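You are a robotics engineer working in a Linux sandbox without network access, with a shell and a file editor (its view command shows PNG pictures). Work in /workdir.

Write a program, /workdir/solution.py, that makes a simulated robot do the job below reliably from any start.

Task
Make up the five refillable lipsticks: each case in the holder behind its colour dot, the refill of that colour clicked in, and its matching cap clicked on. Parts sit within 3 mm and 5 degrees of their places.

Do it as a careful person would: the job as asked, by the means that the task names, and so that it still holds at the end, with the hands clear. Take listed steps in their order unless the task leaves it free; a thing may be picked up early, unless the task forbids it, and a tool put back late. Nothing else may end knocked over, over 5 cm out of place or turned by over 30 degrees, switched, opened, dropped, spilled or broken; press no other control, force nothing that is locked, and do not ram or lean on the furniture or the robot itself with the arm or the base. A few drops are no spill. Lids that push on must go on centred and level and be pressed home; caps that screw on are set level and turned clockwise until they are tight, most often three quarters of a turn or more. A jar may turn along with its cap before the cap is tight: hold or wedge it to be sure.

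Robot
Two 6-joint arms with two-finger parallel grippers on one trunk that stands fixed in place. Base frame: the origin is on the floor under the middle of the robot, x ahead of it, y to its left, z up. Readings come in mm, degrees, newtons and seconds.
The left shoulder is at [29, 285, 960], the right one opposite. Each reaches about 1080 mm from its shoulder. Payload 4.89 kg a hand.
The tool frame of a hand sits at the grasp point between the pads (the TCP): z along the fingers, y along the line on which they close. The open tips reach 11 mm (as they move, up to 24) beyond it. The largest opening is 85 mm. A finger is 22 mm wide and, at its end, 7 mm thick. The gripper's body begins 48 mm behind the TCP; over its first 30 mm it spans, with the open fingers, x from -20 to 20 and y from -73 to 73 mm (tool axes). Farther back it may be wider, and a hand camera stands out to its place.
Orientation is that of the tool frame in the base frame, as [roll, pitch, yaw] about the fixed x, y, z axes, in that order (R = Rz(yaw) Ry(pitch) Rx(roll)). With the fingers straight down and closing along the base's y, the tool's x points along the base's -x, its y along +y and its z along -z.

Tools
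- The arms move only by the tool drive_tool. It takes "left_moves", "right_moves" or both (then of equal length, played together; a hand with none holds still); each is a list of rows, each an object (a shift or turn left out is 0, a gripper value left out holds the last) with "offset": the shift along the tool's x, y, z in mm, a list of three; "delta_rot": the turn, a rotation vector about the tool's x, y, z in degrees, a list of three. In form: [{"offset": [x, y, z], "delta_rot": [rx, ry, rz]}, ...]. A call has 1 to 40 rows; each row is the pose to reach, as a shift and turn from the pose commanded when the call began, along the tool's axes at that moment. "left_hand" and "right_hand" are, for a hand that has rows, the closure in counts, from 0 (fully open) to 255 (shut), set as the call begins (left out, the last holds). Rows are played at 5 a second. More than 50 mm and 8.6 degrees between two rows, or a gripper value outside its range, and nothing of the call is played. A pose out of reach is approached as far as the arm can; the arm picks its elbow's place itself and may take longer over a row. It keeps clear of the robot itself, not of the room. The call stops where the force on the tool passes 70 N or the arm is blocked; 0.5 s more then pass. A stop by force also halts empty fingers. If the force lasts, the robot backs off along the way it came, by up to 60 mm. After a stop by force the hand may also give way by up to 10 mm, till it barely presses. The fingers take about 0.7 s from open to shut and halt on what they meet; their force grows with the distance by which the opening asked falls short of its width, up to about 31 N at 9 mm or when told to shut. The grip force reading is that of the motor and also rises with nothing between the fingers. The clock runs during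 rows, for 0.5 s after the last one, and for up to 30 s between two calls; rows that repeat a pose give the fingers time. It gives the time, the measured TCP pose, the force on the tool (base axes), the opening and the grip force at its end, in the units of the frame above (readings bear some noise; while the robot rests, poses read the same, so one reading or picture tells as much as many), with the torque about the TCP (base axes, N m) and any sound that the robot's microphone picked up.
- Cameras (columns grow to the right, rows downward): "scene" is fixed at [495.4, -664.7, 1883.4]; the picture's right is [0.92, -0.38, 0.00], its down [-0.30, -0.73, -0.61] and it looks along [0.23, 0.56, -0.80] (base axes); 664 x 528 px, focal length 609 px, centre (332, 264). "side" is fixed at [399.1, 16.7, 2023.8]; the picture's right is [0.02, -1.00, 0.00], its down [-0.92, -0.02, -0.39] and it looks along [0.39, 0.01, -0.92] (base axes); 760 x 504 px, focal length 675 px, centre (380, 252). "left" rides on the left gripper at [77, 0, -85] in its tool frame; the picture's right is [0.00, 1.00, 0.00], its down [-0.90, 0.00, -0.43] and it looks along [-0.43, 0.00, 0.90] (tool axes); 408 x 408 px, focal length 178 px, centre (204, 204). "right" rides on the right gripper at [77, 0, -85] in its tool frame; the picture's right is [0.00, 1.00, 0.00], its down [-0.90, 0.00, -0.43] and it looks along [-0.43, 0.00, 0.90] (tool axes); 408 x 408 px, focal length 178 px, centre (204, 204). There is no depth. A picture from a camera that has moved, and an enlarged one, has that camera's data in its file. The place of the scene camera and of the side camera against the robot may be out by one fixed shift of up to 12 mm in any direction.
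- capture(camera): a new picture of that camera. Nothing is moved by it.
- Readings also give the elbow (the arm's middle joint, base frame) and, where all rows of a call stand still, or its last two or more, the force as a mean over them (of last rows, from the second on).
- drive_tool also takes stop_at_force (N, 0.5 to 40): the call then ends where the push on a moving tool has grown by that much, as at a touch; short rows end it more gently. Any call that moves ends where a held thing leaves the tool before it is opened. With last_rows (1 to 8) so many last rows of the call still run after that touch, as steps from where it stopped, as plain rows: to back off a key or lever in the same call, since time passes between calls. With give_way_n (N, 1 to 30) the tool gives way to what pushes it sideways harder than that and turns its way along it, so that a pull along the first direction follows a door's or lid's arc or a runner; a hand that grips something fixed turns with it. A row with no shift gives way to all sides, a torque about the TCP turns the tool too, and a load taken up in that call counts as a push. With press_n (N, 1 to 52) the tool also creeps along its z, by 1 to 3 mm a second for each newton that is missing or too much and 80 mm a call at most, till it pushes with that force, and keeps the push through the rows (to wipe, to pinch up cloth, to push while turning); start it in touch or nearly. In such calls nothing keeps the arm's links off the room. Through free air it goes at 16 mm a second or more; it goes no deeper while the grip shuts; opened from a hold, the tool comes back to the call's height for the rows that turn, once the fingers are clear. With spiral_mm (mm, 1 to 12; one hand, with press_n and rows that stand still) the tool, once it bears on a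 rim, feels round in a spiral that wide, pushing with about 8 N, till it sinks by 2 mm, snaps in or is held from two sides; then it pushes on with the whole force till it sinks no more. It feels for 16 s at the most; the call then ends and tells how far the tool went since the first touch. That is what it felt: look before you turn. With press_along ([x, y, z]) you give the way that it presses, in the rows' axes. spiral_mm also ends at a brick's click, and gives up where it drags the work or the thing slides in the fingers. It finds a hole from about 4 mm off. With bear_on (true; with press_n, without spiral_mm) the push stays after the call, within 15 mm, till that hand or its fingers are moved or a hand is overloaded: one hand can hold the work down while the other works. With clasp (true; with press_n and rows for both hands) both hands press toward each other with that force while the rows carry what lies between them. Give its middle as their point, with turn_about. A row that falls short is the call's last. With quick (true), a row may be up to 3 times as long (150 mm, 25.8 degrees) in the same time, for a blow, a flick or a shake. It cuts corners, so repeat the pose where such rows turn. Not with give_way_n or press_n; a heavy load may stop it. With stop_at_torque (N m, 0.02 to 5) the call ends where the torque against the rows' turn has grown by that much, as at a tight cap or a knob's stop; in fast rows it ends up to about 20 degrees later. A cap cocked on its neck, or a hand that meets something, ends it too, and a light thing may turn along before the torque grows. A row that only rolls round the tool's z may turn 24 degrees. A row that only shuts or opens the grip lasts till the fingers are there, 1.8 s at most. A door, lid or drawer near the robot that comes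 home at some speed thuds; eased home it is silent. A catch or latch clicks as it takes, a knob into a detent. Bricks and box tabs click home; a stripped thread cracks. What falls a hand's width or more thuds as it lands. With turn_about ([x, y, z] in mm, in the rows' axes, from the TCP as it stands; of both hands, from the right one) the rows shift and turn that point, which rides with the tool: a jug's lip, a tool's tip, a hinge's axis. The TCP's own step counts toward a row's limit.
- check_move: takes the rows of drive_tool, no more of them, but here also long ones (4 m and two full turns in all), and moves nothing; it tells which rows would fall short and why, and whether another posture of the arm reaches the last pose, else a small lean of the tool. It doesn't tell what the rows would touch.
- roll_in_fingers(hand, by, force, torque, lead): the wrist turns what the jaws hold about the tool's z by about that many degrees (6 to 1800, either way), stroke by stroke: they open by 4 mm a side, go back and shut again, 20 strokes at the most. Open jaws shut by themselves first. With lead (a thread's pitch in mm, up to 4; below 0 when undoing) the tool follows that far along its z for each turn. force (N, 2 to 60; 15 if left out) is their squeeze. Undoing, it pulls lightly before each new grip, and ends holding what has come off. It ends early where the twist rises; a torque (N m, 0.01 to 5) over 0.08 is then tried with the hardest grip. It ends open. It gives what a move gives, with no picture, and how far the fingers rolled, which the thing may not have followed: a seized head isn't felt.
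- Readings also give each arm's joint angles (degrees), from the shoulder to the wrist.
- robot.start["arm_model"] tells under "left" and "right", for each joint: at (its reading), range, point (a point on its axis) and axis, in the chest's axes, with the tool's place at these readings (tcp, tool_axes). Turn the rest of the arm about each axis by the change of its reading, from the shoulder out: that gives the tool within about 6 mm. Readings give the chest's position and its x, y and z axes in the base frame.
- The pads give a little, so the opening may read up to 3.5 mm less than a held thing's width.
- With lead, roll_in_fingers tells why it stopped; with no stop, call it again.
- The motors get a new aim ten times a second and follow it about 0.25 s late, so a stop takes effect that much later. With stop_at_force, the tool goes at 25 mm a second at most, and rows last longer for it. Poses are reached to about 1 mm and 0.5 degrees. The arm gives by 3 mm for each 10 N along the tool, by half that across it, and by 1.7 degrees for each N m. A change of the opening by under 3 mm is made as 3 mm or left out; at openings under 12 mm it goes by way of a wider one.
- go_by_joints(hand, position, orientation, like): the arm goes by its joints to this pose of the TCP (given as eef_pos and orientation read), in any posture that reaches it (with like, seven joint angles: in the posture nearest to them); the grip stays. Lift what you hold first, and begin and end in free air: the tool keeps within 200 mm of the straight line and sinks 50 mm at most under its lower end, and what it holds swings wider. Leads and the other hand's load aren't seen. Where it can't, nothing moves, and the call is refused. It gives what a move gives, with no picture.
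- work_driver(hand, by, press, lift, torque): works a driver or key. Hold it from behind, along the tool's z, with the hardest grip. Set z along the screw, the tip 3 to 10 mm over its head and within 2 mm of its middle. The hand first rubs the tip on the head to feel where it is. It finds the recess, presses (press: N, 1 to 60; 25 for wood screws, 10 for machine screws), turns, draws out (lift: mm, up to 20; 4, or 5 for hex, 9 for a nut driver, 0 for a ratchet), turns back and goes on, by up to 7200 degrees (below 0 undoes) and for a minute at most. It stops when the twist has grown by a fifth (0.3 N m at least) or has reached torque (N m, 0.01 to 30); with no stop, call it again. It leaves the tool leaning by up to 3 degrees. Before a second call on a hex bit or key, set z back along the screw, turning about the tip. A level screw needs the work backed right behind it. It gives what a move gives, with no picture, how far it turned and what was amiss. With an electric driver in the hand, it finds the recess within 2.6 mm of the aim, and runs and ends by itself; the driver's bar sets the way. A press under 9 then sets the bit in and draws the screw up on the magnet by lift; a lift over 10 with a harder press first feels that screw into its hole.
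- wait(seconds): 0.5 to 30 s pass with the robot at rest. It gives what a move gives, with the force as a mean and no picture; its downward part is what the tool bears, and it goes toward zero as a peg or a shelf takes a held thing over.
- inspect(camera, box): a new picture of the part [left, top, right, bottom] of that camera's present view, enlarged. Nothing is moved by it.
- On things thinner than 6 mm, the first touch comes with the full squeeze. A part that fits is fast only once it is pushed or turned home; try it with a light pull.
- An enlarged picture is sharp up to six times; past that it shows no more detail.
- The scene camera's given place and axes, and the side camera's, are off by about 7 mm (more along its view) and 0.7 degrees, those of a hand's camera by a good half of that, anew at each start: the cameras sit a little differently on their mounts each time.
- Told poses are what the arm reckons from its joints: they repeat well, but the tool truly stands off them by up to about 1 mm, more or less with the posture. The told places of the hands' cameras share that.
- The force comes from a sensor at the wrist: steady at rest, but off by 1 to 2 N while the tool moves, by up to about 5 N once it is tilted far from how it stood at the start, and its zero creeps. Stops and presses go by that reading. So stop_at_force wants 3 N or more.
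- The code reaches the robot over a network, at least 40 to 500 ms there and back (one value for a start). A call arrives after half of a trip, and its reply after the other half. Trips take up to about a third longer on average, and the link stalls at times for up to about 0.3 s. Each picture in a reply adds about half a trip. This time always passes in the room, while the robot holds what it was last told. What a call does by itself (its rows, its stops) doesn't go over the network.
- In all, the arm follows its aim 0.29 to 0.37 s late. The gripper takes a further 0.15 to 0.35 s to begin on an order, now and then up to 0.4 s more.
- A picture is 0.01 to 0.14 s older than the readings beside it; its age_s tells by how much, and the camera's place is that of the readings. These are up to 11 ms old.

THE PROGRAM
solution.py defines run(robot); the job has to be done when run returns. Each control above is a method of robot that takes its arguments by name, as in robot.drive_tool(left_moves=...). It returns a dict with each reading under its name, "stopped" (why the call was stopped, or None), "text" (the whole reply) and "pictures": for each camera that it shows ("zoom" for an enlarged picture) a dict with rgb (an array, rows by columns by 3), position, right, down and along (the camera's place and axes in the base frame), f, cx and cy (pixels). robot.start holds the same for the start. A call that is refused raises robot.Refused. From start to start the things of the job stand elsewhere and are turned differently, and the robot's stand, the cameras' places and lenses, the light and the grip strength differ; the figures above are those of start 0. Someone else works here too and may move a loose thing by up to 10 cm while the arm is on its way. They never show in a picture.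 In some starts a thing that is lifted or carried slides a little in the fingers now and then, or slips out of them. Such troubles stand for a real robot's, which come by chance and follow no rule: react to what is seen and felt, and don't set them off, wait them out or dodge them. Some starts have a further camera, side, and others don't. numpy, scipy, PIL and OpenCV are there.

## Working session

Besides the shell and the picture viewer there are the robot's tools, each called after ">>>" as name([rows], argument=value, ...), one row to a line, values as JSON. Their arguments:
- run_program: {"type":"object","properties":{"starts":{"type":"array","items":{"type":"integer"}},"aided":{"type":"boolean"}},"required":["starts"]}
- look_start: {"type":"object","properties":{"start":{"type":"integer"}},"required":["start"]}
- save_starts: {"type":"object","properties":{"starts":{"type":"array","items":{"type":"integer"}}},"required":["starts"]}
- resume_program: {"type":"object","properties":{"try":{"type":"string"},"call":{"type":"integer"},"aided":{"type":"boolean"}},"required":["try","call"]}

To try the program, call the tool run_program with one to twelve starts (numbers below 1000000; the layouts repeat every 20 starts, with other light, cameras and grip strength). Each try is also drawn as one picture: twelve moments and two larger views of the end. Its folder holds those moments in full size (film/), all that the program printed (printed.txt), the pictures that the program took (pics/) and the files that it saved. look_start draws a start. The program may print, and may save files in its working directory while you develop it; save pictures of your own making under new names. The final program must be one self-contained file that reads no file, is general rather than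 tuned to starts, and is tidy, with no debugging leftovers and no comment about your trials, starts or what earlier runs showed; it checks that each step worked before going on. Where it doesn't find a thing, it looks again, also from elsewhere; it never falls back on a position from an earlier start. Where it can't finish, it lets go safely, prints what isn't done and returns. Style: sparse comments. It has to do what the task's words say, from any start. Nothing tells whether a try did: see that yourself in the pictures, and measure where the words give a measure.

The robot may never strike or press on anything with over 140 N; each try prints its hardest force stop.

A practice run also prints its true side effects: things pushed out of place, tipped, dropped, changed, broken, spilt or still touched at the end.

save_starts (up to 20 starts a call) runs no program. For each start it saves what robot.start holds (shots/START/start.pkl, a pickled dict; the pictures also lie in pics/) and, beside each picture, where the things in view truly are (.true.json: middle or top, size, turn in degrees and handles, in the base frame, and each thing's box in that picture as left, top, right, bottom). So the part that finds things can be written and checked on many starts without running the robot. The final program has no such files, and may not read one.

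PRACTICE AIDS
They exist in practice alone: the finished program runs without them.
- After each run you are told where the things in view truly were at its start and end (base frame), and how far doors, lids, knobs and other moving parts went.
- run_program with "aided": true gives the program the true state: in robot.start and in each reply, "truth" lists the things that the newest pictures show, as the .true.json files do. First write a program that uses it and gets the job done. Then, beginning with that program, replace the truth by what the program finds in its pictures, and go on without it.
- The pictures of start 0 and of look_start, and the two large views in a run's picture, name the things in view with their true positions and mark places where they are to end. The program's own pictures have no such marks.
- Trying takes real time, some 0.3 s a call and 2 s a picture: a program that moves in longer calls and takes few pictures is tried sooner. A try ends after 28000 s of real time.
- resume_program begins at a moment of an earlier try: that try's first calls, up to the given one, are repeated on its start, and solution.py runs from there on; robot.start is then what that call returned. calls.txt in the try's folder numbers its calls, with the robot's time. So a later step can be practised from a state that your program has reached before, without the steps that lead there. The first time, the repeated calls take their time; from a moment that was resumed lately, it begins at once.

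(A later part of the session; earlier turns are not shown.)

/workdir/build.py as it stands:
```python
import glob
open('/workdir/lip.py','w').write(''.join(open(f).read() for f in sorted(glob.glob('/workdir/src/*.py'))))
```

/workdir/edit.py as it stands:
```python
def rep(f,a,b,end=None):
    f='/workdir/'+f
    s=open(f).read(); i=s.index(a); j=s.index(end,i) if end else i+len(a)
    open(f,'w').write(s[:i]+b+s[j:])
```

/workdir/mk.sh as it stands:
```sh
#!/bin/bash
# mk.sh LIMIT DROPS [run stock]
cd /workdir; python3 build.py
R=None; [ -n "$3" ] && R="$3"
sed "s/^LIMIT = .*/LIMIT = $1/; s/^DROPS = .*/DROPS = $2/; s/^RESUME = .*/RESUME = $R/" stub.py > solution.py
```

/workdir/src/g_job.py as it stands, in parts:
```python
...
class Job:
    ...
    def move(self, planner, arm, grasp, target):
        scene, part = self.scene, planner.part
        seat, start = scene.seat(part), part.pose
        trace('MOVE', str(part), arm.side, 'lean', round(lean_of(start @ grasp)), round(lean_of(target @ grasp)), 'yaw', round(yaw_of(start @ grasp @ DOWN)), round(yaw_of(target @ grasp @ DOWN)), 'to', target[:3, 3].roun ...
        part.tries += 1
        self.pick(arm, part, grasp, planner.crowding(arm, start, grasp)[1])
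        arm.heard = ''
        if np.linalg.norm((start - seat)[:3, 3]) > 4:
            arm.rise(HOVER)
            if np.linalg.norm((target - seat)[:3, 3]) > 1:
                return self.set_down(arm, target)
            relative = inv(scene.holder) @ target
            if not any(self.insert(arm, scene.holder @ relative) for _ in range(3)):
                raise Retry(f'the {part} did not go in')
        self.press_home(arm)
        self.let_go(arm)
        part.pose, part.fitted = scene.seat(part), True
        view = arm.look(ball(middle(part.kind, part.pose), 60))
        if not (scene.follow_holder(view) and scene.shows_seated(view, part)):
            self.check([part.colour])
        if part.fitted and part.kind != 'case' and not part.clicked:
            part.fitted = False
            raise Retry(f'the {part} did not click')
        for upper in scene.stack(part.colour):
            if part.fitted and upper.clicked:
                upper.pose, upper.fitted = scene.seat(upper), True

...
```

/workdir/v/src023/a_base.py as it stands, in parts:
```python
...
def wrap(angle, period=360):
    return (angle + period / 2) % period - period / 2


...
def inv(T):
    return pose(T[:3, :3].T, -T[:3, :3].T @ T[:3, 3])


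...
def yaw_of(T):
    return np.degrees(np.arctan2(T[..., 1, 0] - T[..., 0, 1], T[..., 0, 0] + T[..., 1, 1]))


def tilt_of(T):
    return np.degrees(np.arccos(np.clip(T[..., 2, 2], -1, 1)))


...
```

>>> run_program(starts=[3,5,9,11,13,17], aided=true)

```text
start 3: the program ran to its end; ended at 716 s after 378 calls; force stops 0; side effects: none; picture: runs/028_start3/film.png
truly, at the start (base frame, mm): red lipstick case middle [767.0, 207.0, 786.0], turned -102.0 degrees; pink lipstick case middle [764.0, 86.0, 786.0], turned 6.0 degrees; orange lipstick case middle [767.0, 315.0, 786.0], turned -88.0 degrees; purple lipstick case middle [753.0, 168.0, 786.0], turned 86.0 degrees; brown lipstick case middle [767.0, 261.0, 786.0], turned -74.0 degrees; red lipstick refill middle [785.0, -373.0, 801.0], turned -90.0 degrees; pink lipstick refill middle [829.0, -229.0, 801.0], turned -90.0 degrees; orange lipstick refill middle [829.0, -421.0, 801.0], turned -90.0 degrees; purple lipstick refill middle [829.0, -325.0, 801.0], turned -90.0 degrees; brown lipstick refill middle [785.0, -277.0, 801.0], turned -90.0 degrees; red lipstick cap middle [847.0, 99.0, 794.0], turned -80.0 degrees; pink lipstick cap middle [847.0, 261.0, 794.0], turned -86.0 degrees; orange lipstick cap middle [847.0, 153.0, 794.0], turned -92.0 degrees; purple lipstick cap middle [833.0, 320.0, 780.0], turned 150.0 degrees; brown lipstick cap middle [847.0, 207.0, 794.0], turned -104.0 degrees; eye pencil middle [969.0, -418.0, 835.0], turned -89.0 degrees
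truly, at the end (base frame, mm): red lipstick case middle [813.0, 32.0, 798.0], turned -180.0 degrees; pink lipstick case middle [813.0, -14.0, 798.0], turned 90.0 degrees; orange lipstick case middle [813.0, -60.0, 798.0], turned -90.0 degrees; purple lipstick case middle [813.0, -106.0, 798.0], turned 90.0 degrees; brown lipstick case middle [812.0, -152.0, 798.0], turned -90.0 degrees; red lipstick refill middle [813.0, 32.0, 826.0], turned -91.0 degrees; pink lipstick refill middle [813.0, -14.0, 826.0], turned -90.0 degrees; orange lipstick refill middle [813.0, -60.0, 826.0], turned -90.0 degrees; purple lipstick refill middle [813.0, -106.0, 826.0], turned -90.0 degrees; brown lipstick refill middle [812.0, -152.0, 826.0], turned -94.0 degrees; red lipstick cap middle [813.0, 32.0, 841.0], turned -90.0 degrees; pink lipstick cap middle [813.0, -14.0, 841.0], turned -131.0 degrees; orange lipstick cap middle [813.0, -60.0, 841.0], turned -90.0 degrees; purple lipstick cap middle [813.0, -106.0, 841.0], turned 179.0 degrees; brown lipstick cap middle [812.0, -152.0, 841.0], turned -90.0 degrees; clear plastic bag middle [606.0, 652.0, 773.0]
Trouble: the pink case left the fingers
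Trouble: the orange case is no longer where it was
Trouble: the brown refill left the fingers
Trouble: the pink cap left the fingers
All five lipsticks are made up.

start 5: the program ran to its end; ended at 867 s after 392 calls; force stops 0; side effects: none; picture: runs/028_start5/film.png
truly, at the start (base frame, mm): red lipstick case middle [814.0, 220.0, 786.0], turned -1.0 degrees; pink lipstick case middle [817.0, 99.0, 786.0], turned -95.0 degrees; orange lipstick case middle [817.0, 315.0, 786.0], turned -88.0 degrees; purple lipstick case middle [817.0, 153.0, 786.0], turned -81.0 degrees; brown lipstick case middle [817.0, 261.0, 786.0], turned -74.0 degrees; red lipstick refill middle [835.0, -373.0, 801.0], turned -90.0 degrees; pink lipstick refill middle [879.0, -229.0, 801.0], turned -90.0 degrees; orange lipstick refill middle [879.0, -421.0, 801.0], turned -90.0 degrees; purple lipstick refill middle [879.0, -325.0, 801.0], turned -90.0 degrees; brown lipstick refill middle [835.0, -277.0, 801.0], turned -90.0 degrees; red lipstick cap middle [897.0, 99.0, 794.0], turned -80.0 degrees; pink lipstick cap middle [897.0, 261.0, 794.0], turned -86.0 degrees; orange lipstick cap middle [897.0, 153.0, 794.0], turned -92.0 degrees; purple lipstick cap middle [897.0, 315.0, 794.0], turned -98.0 degrees; brown lipstick cap middle [897.0, 207.0, 794.0], turned -104.0 degrees; lipstick kit board middle [857.0, -60.0, 773.0], turned -90.0 degrees
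truly, at the end (base frame, mm): red lipstick case middle [863.0, 32.0, 798.0], turned 90.0 degrees; pink lipstick case middle [863.0, -14.0, 798.0], turned -90.0 degrees; orange lipstick case middle [863.0, -61.0, 798.0], turned -90.0 degrees; purple lipstick case middle [863.0, -107.0, 798.0], turned -90.0 degrees; brown lipstick case middle [863.0, -152.0, 798.0], turned 0.0 degrees; red lipstick refill middle [863.0, 32.0, 826.0], turned -109.0 degrees; pink lipstick refill middle [863.0, -14.0, 826.0], turned -89.0 degrees; orange lipstick refill middle [863.0, -61.0, 826.0], turned -88.0 degrees; purple lipstick refill middle [863.0, -107.0, 826.0], turned -90.0 degrees; brown lipstick refill middle [863.0, -152.0, 826.0], turned -90.0 degrees; red lipstick cap middle [863.0, 32.0, 841.0], turned -90.0 degrees; pink lipstick cap middle [863.0, -14.0, 841.0], turned 89.0 degrees; orange lipstick cap middle [863.0, -61.0, 841.0], turned -90.0 degrees; purple lipstick cap middle [863.0, -107.0, 841.0], turned -90.0 degrees; brown lipstick cap middle [863.0, -152.0, 841.0], turned -90.0 degrees; clear plastic bag middle [656.0, 652.0, 773.0]
Trouble: the brown case left the fingers
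Trouble: the orange refill left the fingers
Trouble: the pink cap left the fingers
Trouble: the orange cap left the fingers
All five lipsticks are made up.

start 9: the program ran to its end; ended at 757 s after 396 calls; force stops 0; side effects: none; picture: runs/028_start9/film.png
truly, at the start (base frame, mm): red lipstick case middle [808.0, 208.0, 786.0], turned -48.0 degrees; pink lipstick case middle [817.0, 99.0, 786.0], turned -95.0 degrees; orange lipstick case middle [817.0, 315.0, 786.0], turned -88.0 degrees; purple lipstick case middle [817.0, 153.0, 786.0], turned -81.0 degrees; brown lipstick case middle [817.0, 261.0, 786.0], turned -74.0 degrees; red lipstick refill middle [835.0, -373.0, 801.0], turned -90.0 degrees; pink lipstick refill middle [879.0, -229.0, 801.0], turned -90.0 degrees; orange lipstick refill middle [879.0, -421.0, 801.0], turned -90.0 degrees; purple lipstick refill middle [879.0, -325.0, 801.0], turned -90.0 degrees; brown lipstick refill middle [835.0, -277.0, 801.0], turned -90.0 degrees; red lipstick cap middle [897.0, 99.0, 794.0], turned -80.0 degrees; pink lipstick cap middle [888.0, 254.0, 780.0], turned -140.0 degrees; orange lipstick cap middle [897.0, 153.0, 794.0], turned -92.0 degrees; purple lipstick cap middle [902.0, 326.0, 780.0], turned 106.0 degrees; brown lipstick cap middle [897.0, 207.0, 794.0], turned -104.0 degrees
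truly, at the end (base frame, mm): red lipstick case middle [863.0, 32.0, 798.0], turned 0.0 degrees; pink lipstick case middle [863.0, -14.0, 798.0], turned -90.0 degrees; orange lipstick case middle [862.0, -60.0, 798.0], turned -90.0 degrees; purple lipstick case middle [862.0, -106.0, 798.0], turned -90.0 degrees; brown lipstick case middle [862.0, -152.0, 798.0], turned -90.0 degrees; red lipstick refill middle [863.0, 32.0, 826.0], turned -91.0 degrees; pink lipstick refill middle [863.0, -14.0, 826.0], turned -90.0 degrees; orange lipstick refill middle [862.0, -60.0, 826.0], turned -93.0 degrees; purple lipstick refill middle [862.0, -106.0, 826.0], turned -90.0 degrees; brown lipstick refill middle [862.0, -152.0, 826.0], turned -90.0 degrees; red lipstick cap middle [863.0, 32.0, 841.0], turned -90.0 degrees; pink lipstick cap middle [863.0, -14.0, 841.0], turned 89.0 degrees; orange lipstick cap middle [862.0, -60.0, 841.0], turned -90.0 degrees; purple lipstick cap middle [862.0, -106.0, 841.0], turned 180.0 degrees; brown lipstick cap middle [862.0, -152.0, 841.0], turned -90.0 degrees; clear plastic bag middle [656.0, 652.0, 773.0]
Trouble: the brown case left the fingers
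Trouble: the orange refill left the fingers
Trouble: the orange cap could not be lined up
Trouble: injected drop
All five lipsticks are made up.

start 11: the program ran to its end; ended at 798 s after 350 calls; force stops 0; side effects: none; picture: runs/028_start11/film.png
truly, at the start (base frame, mm): red lipstick case middle [725.0, 161.0, 786.0], turned 8.0 degrees; pink lipstick case middle [717.0, 49.0, 786.0], turned -95.0 degrees; orange lipstick case middle [717.0, 265.0, 786.0], turned -88.0 degrees; purple lipstick case middle [717.0, 103.0, 786.0], turned -81.0 degrees; brown lipstick case middle [717.0, 211.0, 786.0], turned -74.0 degrees; red lipstick refill middle [735.0, -423.0, 801.0], turned -90.0 degrees; pink lipstick refill middle [779.0, -279.0, 801.0], turned -90.0 degrees; orange lipstick refill middle [779.0, -471.0, 801.0], turned -90.0 degrees; purple lipstick refill middle [779.0, -375.0, 801.0], turned -90.0 degrees; brown lipstick refill middle [735.0, -327.0, 801.0], turned -90.0 degrees; red lipstick cap middle [797.0, 49.0, 794.0], turned -80.0 degrees; pink lipstick cap middle [797.0, 211.0, 794.0], turned -86.0 degrees; orange lipstick cap middle [816.0, 93.0, 780.0], turned -154.0 degrees; purple lipstick cap middle [797.0, 265.0, 794.0], turned -98.0 degrees; brown lipstick cap middle [797.0, 157.0, 794.0], turned -104.0 degrees; side hook middle [924.0, 125.0, 815.0], turned 108.0 degrees
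truly, at the end (base frame, mm): red lipstick case middle [763.0, -18.0, 798.0], turned 1.0 degrees; pink lipstick case middle [763.0, -65.0, 798.0], turned -90.0 degrees; orange lipstick case middle [763.0, -110.0, 798.0], turned -90.0 degrees; purple lipstick case middle [763.0, -156.0, 798.0], turned -90.0 degrees; brown lipstick case middle [763.0, -202.0, 798.0], turned -90.0 degrees; red lipstick refill middle [763.0, -18.0, 826.0], turned -82.0 degrees; pink lipstick refill middle [763.0, -65.0, 826.0], turned -90.0 degrees; orange lipstick refill middle [763.0, -110.0, 826.0], turned -90.0 degrees; purple lipstick refill middle [763.0, -156.0, 826.0], turned -90.0 degrees; brown lipstick refill middle [763.0, -202.0, 826.0], turned -91.0 degrees; red lipstick cap middle [763.0, -18.0, 841.0], turned -90.0 degrees; pink lipstick cap middle [763.0, -65.0, 841.0], turned -90.0 degrees; orange lipstick cap middle [763.0, -110.0, 841.0], turned -180.0 degrees; purple lipstick cap middle [763.0, -156.0, 841.0], turned -100.0 degrees; brown lipstick cap middle [763.0, -202.0, 841.0], turned 180.0 degrees; clear plastic bag middle [556.0, 602.0, 773.0]
Trouble: the red case left the fingers
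Trouble: the red refill left the fingers
Trouble: the purple cap left the fingers
All five lipsticks are made up.

start 13: the program ran to its end; ended at 742 s after 385 calls; force stops 0; side effects: none; picture: runs/028_start13/film.png
truly, at the start (base frame, mm): red lipstick case middle [717.0, 307.0, 786.0], turned -102.0 degrees; pink lipstick case middle [717.0, 199.0, 786.0], turned -95.0 degrees; orange lipstick case middle [717.0, 415.0, 786.0], turned -88.0 degrees; purple lipstick case middle [717.0, 253.0, 786.0], turned -81.0 degrees; brown lipstick case middle [717.0, 361.0, 786.0], turned -74.0 degrees; red lipstick refill middle [735.0, -273.0, 801.0], turned -90.0 degrees; pink lipstick refill middle [779.0, -129.0, 801.0], turned -90.0 degrees; orange lipstick refill middle [779.0, -321.0, 801.0], turned -90.0 degrees; purple lipstick refill middle [779.0, -225.0, 801.0], turned -90.0 degrees; brown lipstick refill middle [735.0, -177.0, 801.0], turned -90.0 degrees; red lipstick cap middle [782.0, 200.0, 780.0], turned -168.0 degrees; pink lipstick cap middle [797.0, 361.0, 794.0], turned -86.0 degrees; orange lipstick cap middle [781.0, 255.0, 780.0], turned -144.0 degrees; purple lipstick cap middle [797.0, 415.0, 794.0], turned -98.0 degrees; brown lipstick cap middle [797.0, 307.0, 794.0], turned -104.0 degrees; lipstick kit board middle [757.0, 40.0, 773.0], turned -90.0 degrees
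truly, at the end (base frame, mm): red lipstick case middle [763.0, 132.0, 798.0], turned -90.0 degrees; pink lipstick case middle [763.0, 85.0, 798.0], turned -90.0 degrees; orange lipstick case middle [763.0, 39.0, 798.0], turned 180.0 degrees; purple lipstick case middle [763.0, -7.0, 798.0], turned -90.0 degrees; brown lipstick case middle [763.0, -52.0, 798.0], turned -90.0 degrees; red lipstick refill middle [763.0, 132.0, 826.0], turned -90.0 degrees; pink lipstick refill middle [763.0, 85.0, 826.0], turned -78.0 degrees; orange lipstick refill middle [763.0, 39.0, 826.0], turned -90.0 degrees; purple lipstick refill middle [763.0, -7.0, 826.0], turned -89.0 degrees; brown lipstick refill middle [763.0, -52.0, 826.0], turned -90.0 degrees; red lipstick cap middle [763.0, 132.0, 841.0], turned -180.0 degrees; pink lipstick cap middle [763.0, 85.0, 841.0], turned -180.0 degrees; orange lipstick cap middle [763.0, 39.0, 841.0], turned -180.0 degrees; purple lipstick cap middle [763.0, -7.0, 841.0], turned -90.0 degrees; brown lipstick cap middle [763.0, -52.0, 841.0], turned 180.0 degrees; clear plastic bag middle [556.0, 752.0, 773.0]
Trouble: the orange case left the fingers
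Trouble: the pink refill left the fingers
Trouble: the pink cap left the fingers
All five lipsticks are made up.

start 17: the program ran to its end; ended at 717 s after 344 calls; force stops 0; side effects: none; picture: runs/028_start17/film.png
truly, at the start (base frame, mm): red lipstick case middle [817.0, 357.0, 786.0], turned -102.0 degrees; pink lipstick case middle [817.0, 249.0, 786.0], turned -95.0 degrees; orange lipstick case middle [817.0, 465.0, 786.0], turned -88.0 degrees; purple lipstick case middle [831.0, 306.0, 786.0], turned 104.0 degrees; brown lipstick case middle [817.0, 411.0, 786.0], turned -74.0 degrees; red lipstick refill middle [835.0, -223.0, 801.0], turned -90.0 degrees; pink lipstick refill middle [879.0, -79.0, 801.0], turned -90.0 degrees; orange lipstick refill middle [879.0, -271.0, 801.0], turned -90.0 degrees; purple lipstick refill middle [879.0, -175.0, 801.0], turned -90.0 degrees; brown lipstick refill middle [835.0, -127.0, 801.0], turned -90.0 degrees; red lipstick cap middle [897.0, 249.0, 794.0], turned -80.0 degrees; pink lipstick cap middle [897.0, 411.0, 794.0], turned -86.0 degrees; orange lipstick cap middle [897.0, 303.0, 794.0], turned -92.0 degrees; purple lipstick cap middle [897.0, 465.0, 794.0], turned -98.0 degrees; brown lipstick cap middle [901.0, 369.0, 780.0], turned -149.0 degrees
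truly, at the end (base frame, mm): red lipstick case middle [862.0, 182.0, 798.0], turned -90.0 degrees; pink lipstick case middle [862.0, 135.0, 798.0], turned -90.0 degrees; orange lipstick case middle [862.0, 89.0, 798.0], turned -90.0 degrees; purple lipstick case middle [862.0, 44.0, 798.0], turned 90.0 degrees; brown lipstick case middle [862.0, -2.0, 798.0], turned -91.0 degrees; red lipstick refill middle [862.0, 182.0, 826.0], turned -90.0 degrees; pink lipstick refill middle [862.0, 135.0, 826.0], turned -90.0 degrees; orange lipstick refill middle [862.0, 89.0, 826.0], turned -75.0 degrees; purple lipstick refill middle [862.0, 44.0, 826.0], turned -90.0 degrees; brown lipstick refill middle [862.0, -2.0, 826.0], turned -90.0 degrees; red lipstick cap middle [862.0, 182.0, 841.0], turned -91.0 degrees; pink lipstick cap middle [862.0, 135.0, 841.0], turned -90.0 degrees; orange lipstick cap middle [862.0, 89.0, 841.0], turned -90.0 degrees; purple lipstick cap middle [862.0, 44.0, 841.0], turned -90.0 degrees; brown lipstick cap middle [862.0, -2.0, 841.0], turned -1.0 degrees
Trouble: the pink case left the fingers
Trouble: the orange refill left the fingers
Trouble: the brown cap left the fingers
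All five lipsticks are made up.
```

```bash
cd /workdir; cp v/sol023.py solution.py; grep "pink cap\|pink lipstick cap\|DROP" runs/028_start3/dev.txt | grep -v found | tail -22 | cut -c1-150; echo; grep "purple cap\|purple lipstick cap" runs/028_start11/dev.txt | tail -18| cut -c1-150; ls runs/028_start3/pics | grep png | tail -3
```

```text
[68 128s] DROP pink case 17 17 calls 71
[218 413s] DROP brown refill 3 6 calls 224
[262 492s] MOVE pink cap left lean 0 0 yaw 3 0 to [812. -15. 814.] 0
[264 495s] refind pink cap 67.66 [0.2  0.24 0.05] [ 0.02 -0.17  0.92]
[267 503s] gripped pink cap 22.9 [ 0.28 -0.11 -0.17]
[269 504s] DROP pink cap 15 17 calls 278
[269 512s]       TRUE SLIP pink lipstick cap [-1.2  0.7 64.6] tilt 0 off 0 [813.0, -13.0, 842.0]
[269 512s] PRINT Trouble: the pink cap left the fingers
[280 529s] MOVE pink cap left lean 0 0 yaw -40 0 to [812. -15. 814.] 0
[283 538s] refind pink cap 62.96 [0.15 0.18 0.03] [-0.13 -0.21 -0.38]
[286 546s] gripped pink cap 23.1 [ 0.74 -0.1  -0.74]
[290 550s] refind pink cap -14.73 [ 0.87  4.33 -0.1 ] [-0.28 -0.28  0.25]
[295 559s] refind pink cap 36.43 [-2.13 -2.08  0.08] [-0.38 -0.16 -3.56]
[367 711s] refind pink cap 36.2 [-2.58 -2.26  0.04] [-0.53 -0.29 -3.63]

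[47 104s] found purple cap [798.3 263.3 793.4] 0 1 0.0 2.82
[250 573s] MOVE purple cap left lean 10 10 yaw -8 0 to [ 763. -157.  814.] 0
[252 577s] refind purple cap 63.99 [ 0.7   0.32 -0.13] [-0.08 -0.2   0.09]
[255 587s] gripped purple cap 23.2 [-0.01  0.01  0.02]
[257 588s] DROP purple cap 21 22 calls 266
[257 600s]       TRUE SLIP purple lipstick cap [ 9.9 -0.7 64.7] tilt 0 off 0 [762.0, -156.0, 842.0]
[257 600s] PRINT Trouble: the purple cap left the fingers
[268 621s] found purple cap [ 763.4 -157.   840. ] 0 1 0.0 2.89
[268 621s] MOVE purple cap right lean 0 0 yaw -9 0 to [ 764. -157.  814.] 0
[270 626s] refind purple cap 52.3 [ 0.15 -0.16  0.06] [-0.05 -0.18 -0.53]
[273 635s] gripped purple cap 22.7 [ 0.14 -0.06  0.41]
[277 641s] refind purple cap -6.19 [-2.76 -0.1   0.  ] [-0.8   0.01 -0.56]
[281 647s] refind purple cap 55.46 [ 0.67  0.16 -0.12] [-0.1  -0.09 -7.53]
[339 791s] refind purple cap 51.64 [ 1.77 -0.11 -0.44] [-0.33 -0.77 -6.99]
420_zoom.png
422_zoom.png
424_zoom.png
```

```bash
cd /workdir; python3 - <<'E'
from edit import rep
rep('src/g_job.py','''        if np.linalg.norm((start - seat)[:3, 3]) > 4:
''','''        held = inv(seat) @ arm.tool @ arm.hold
        askew = part.kind == 'cap' and not part.clicked and max(tilt_of(held), abs(wrap(yaw_of(held), 90))) > 3
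        if askew or np.linalg.norm((start - seat)[:3, 3]) > 4:
''')
E
grep -n "def wrap" -A3 src/a_base.py; grep -n "def yaw_of" -A3 src/a_base.py; grep STOCK runs/028_start3/dev.txt | tail -2;  grep STOCK runs/028_start11/dev.txt | tail -2
```

```text
33:def wrap(angle, period=360):
34-    return (angle + period / 2) % period - period / 2
35-
36-
63:def yaw_of(T):
64-    return np.degrees(np.arctan2(T[..., 1, 0] - T[..., 0, 1], T[..., 0, 0] + T[..., 1, 1]))
65-
66-
[229 432s] STOCK 4 real call 235
[280 529s] STOCK 5 real call 289
[151 346s] STOCK 3 real call 157
[268 621s] STOCK 4 real call 277
```

```bash
cd /workdir; ./mk.sh 600 0 "[('028_start3', 5), ('028_start11', 4)]"; grep "^RESUME" solution.py; sed -n '288,290p' runs/028_start3/calls.txt; sed -n '276,278p' runs/028_start11/calls.txt
```

```text
RESUME = [('028_start3', 5), ('028_start11', 4)]
288 529.1 s drive_tool
289 529.3 s inspect
290 534.2 s drive_tool
276 620.7 s drive_tool
277 621.2 s inspect
278 625.6 s drive_tool
```

>>> resume_program(try="028_start3", call=289, aided=true)

```text
start 3: the program ran to its end; ended at 728 s after 96 calls; force stops 0; side effects: none; picture: runs/029_start3/film.png
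truly, at the start (base frame, mm): red lipstick case middle [767.0, 207.0, 786.0], turned -102.0 degrees; pink lipstick case middle [764.0, 86.0, 786.0], turned 6.0 degrees; orange lipstick case middle [767.0, 315.0, 786.0], turned -88.0 degrees; purple lipstick case middle [753.0, 168.0, 786.0], turned 86.0 degrees; brown lipstick case middle [767.0, 261.0, 786.0], turned -74.0 degrees; red lipstick refill middle [785.0, -373.0, 801.0], turned -90.0 degrees; pink lipstick refill middle [829.0, -229.0, 801.0], turned -90.0 degrees; orange lipstick refill middle [829.0, -421.0, 801.0], turned -90.0 degrees; purple lipstick refill middle [829.0, -325.0, 801.0], turned -90.0 degrees; brown lipstick refill middle [785.0, -277.0, 801.0], turned -90.0 degrees; red lipstick cap middle [847.0, 99.0, 794.0], turned -80.0 degrees; pink lipstick cap middle [847.0, 261.0, 794.0], turned -86.0 degrees; orange lipstick cap middle [847.0, 153.0, 794.0], turned -92.0 degrees; purple lipstick cap middle [833.0, 320.0, 780.0], turned 150.0 degrees; brown lipstick cap middle [847.0, 207.0, 794.0], turned -104.0 degrees; eye pencil middle [969.0, -418.0, 835.0], turned -89.0 degrees
truly, at the end (base frame, mm): red lipstick case middle [813.0, 32.0, 798.0], turned -180.0 degrees; pink lipstick case middle [813.0, -14.0, 798.0], turned 90.0 degrees; orange lipstick case middle [813.0, -60.0, 798.0], turned -90.0 degrees; purple lipstick case middle [813.0, -106.0, 798.0], turned 90.0 degrees; brown lipstick case middle [813.0, -153.0, 798.0], turned -90.0 degrees; red lipstick refill middle [813.0, 32.0, 826.0], turned -91.0 degrees; pink lipstick refill middle [813.0, -14.0, 826.0], turned -90.0 degrees; orange lipstick refill middle [813.0, -60.0, 826.0], turned -90.0 degrees; purple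 lipstick refill middle [813.0, -106.0, 826.0], turned -90.0 degrees; brown lipstick refill middle [813.0, -153.0, 826.0], turned -94.0 degrees; red lipstick cap middle [813.0, 32.0, 841.0], turned -90.0 degrees; pink lipstick cap middle [813.0, -14.0, 841.0], turned -90.0 degrees; orange lipstick cap middle [813.0, -60.0, 841.0], turned -90.0 degrees; purple lipstick cap middle [813.0, -106.0, 841.0], turned -180.0 degrees; brown lipstick cap middle [813.0, -153.0, 841.0], turned -90.0 degrees; clear plastic bag middle [606.0, 652.0, 773.0]
('028_start3', 5)
[]
```

>>> resume_program(try="028_start11", call=277, aided=true)

```text
start 11: the program ran to its end; ended at 819 s after 82 calls; force stops 0; side effects: none; picture: runs/030_start11/film.png
truly, at the start (base frame, mm): red lipstick case middle [725.0, 161.0, 786.0], turned 8.0 degrees; pink lipstick case middle [717.0, 49.0, 786.0], turned -95.0 degrees; orange lipstick case middle [717.0, 265.0, 786.0], turned -88.0 degrees; purple lipstick case middle [717.0, 103.0, 786.0], turned -81.0 degrees; brown lipstick case middle [717.0, 211.0, 786.0], turned -74.0 degrees; red lipstick refill middle [735.0, -423.0, 801.0], turned -90.0 degrees; pink lipstick refill middle [779.0, -279.0, 801.0], turned -90.0 degrees; orange lipstick refill middle [779.0, -471.0, 801.0], turned -90.0 degrees; purple lipstick refill middle [779.0, -375.0, 801.0], turned -90.0 degrees; brown lipstick refill middle [735.0, -327.0, 801.0], turned -90.0 degrees; red lipstick cap middle [797.0, 49.0, 794.0], turned -80.0 degrees; pink lipstick cap middle [797.0, 211.0, 794.0], turned -86.0 degrees; orange lipstick cap middle [816.0, 93.0, 780.0], turned -154.0 degrees; purple lipstick cap middle [797.0, 265.0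, 794.0], turned -98.0 degrees; brown lipstick cap middle [797.0, 157.0, 794.0], turned -104.0 degrees; side hook middle [924.0, 125.0, 815.0], turned 108.0 degrees
truly, at the end (base frame, mm): red lipstick case middle [763.0, -18.0, 798.0], turned 1.0 degrees; pink lipstick case middle [763.0, -65.0, 798.0], turned -90.0 degrees; orange lipstick case middle [763.0, -110.0, 798.0], turned -90.0 degrees; purple lipstick case middle [763.0, -156.0, 798.0], turned -90.0 degrees; brown lipstick case middle [763.0, -202.0, 798.0], turned -90.0 degrees; red lipstick refill middle [763.0, -18.0, 826.0], turned -82.0 degrees; pink lipstick refill middle [763.0, -65.0, 826.0], turned -90.0 degrees; orange lipstick refill middle [763.0, -110.0, 826.0], turned -90.0 degrees; purple lipstick refill middle [763.0, -156.0, 826.0], turned -90.0 degrees; brown lipstick refill middle [763.0, -202.0, 826.0], turned -91.0 degrees; red lipstick cap middle [763.0, -18.0, 841.0], turned -90.0 degrees; pink lipstick cap middle [763.0, -65.0, 841.0], turned -90.0 degrees; orange lipstick cap middle [763.0, -110.0, 841.0], turned -180.0 degrees; purple lipstick cap middle [763.0, -156.0, 841.0], turned -90.0 degrees; brown lipstick cap middle [763.0, -202.0, 841.0], turned -180.0 degrees; clear plastic bag middle [556.0, 602.0, 773.0]
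('028_start11', 4)
[]
```

```bash
cd /workdir; python3 final.py; cp solution.py v/sol031.py; grep -n "^import\|^from\|open(\|trace\|# dev" solution.py; grep -n "    def move(self" -A32 solution.py; grep -A12 "MOVE pink cap" runs/029_start3/dev.txt | grep -v " rest " | cut -c1-120
```

```text
1584 lines; longest 125
6:from contextlib import suppress
7:from functools import cache
8:from itertools import product
10:import cv2
11:import numpy as np
12:from scipy.ndimage import uniform_filter
13:from scipy.optimize import least_squares, linear_sum_assignment
14:from scipy.spatial.transform import Rotation
1440:    def move(self, planner, arm, grasp, target):
1441-        scene, part = self.scene, planner.part
1442-        seat, start = scene.seat(part), part.pose
1443-        part.tries += 1
1444-        self.pick(arm, part, grasp, planner.crowding(arm, start, grasp)[1])
1445-        arm.heard = ''
1446-        held = inv(seat) @ arm.tool @ arm.hold
1447-        askew = part.kind == 'cap' and not part.clicked and max(tilt_of(held), abs(wrap(yaw_of(held), 90))) > 3
1448-        if askew or np.linalg.norm((start - seat)[:3, 3]) > 4:
1449-            arm.rise(HOVER)
1450-            if np.linalg.norm((target - seat)[:3, 3]) > 1:
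1451-                return self.set_down(arm, target)
1452-            relative = inv(scene.holder) @ target
1453-            if not any(self.insert(arm, scene.holder @ relative) for _ in range(3)):
1454-                raise Retry(f'the {part} did not go in')
1455-        self.press_home(arm)
1456-        self.let_go(arm)
1457-        part.pose, part.fitted = scene.seat(part), True
1458-        view = arm.look(ball(middle(part.kind, part.pose), 60))
1459-        if not (scene.follow_holder(view) and scene.shows_seated(view, part)):
1460-            self.check([part.colour])
1461-        if part.fitted and part.kind != 'case' and not part.clicked:
1462-            part.fitted = False
1463-            raise Retry(f'the {part} did not click')
1464-        for upper in scene.stack(part.colour):
1465-            if part.fitted and upper.clicked:
1466-                upper.pose, upper.fitted = scene.seat(upper), True
1467-
1468-    def nudge(self, part, arm, tool, stroke, rolled):
1469-        """Pushes a part along with the shut fingertips, or rolls it under them in strokes that grow."""
1470-        part.tries, part.misses = part.tries + 1, 0
1471-        self.travel(arm, shift(z=30) @ tool, SHUT)
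1472-        part.lose(part.pose)
[7 541s] MOVE pink cap left lean 0 0 yaw -41 0 to [812. -15. 814.] 0
[10 549s] refind pink cap 63.95 [-0.38  0.06 -0.01] [-0.15 -0.21 -0.15]
[13 557s] gripped pink cap 23.1 [-0.08 -0.06 -0.26]
[16 561s] track pink cap 34.3 34.3 [ 0.06 -0.3  -0.06]
[16 561s] holder [-0.31  0.21 -0.14] 0.15 0.67 305 0.98
```

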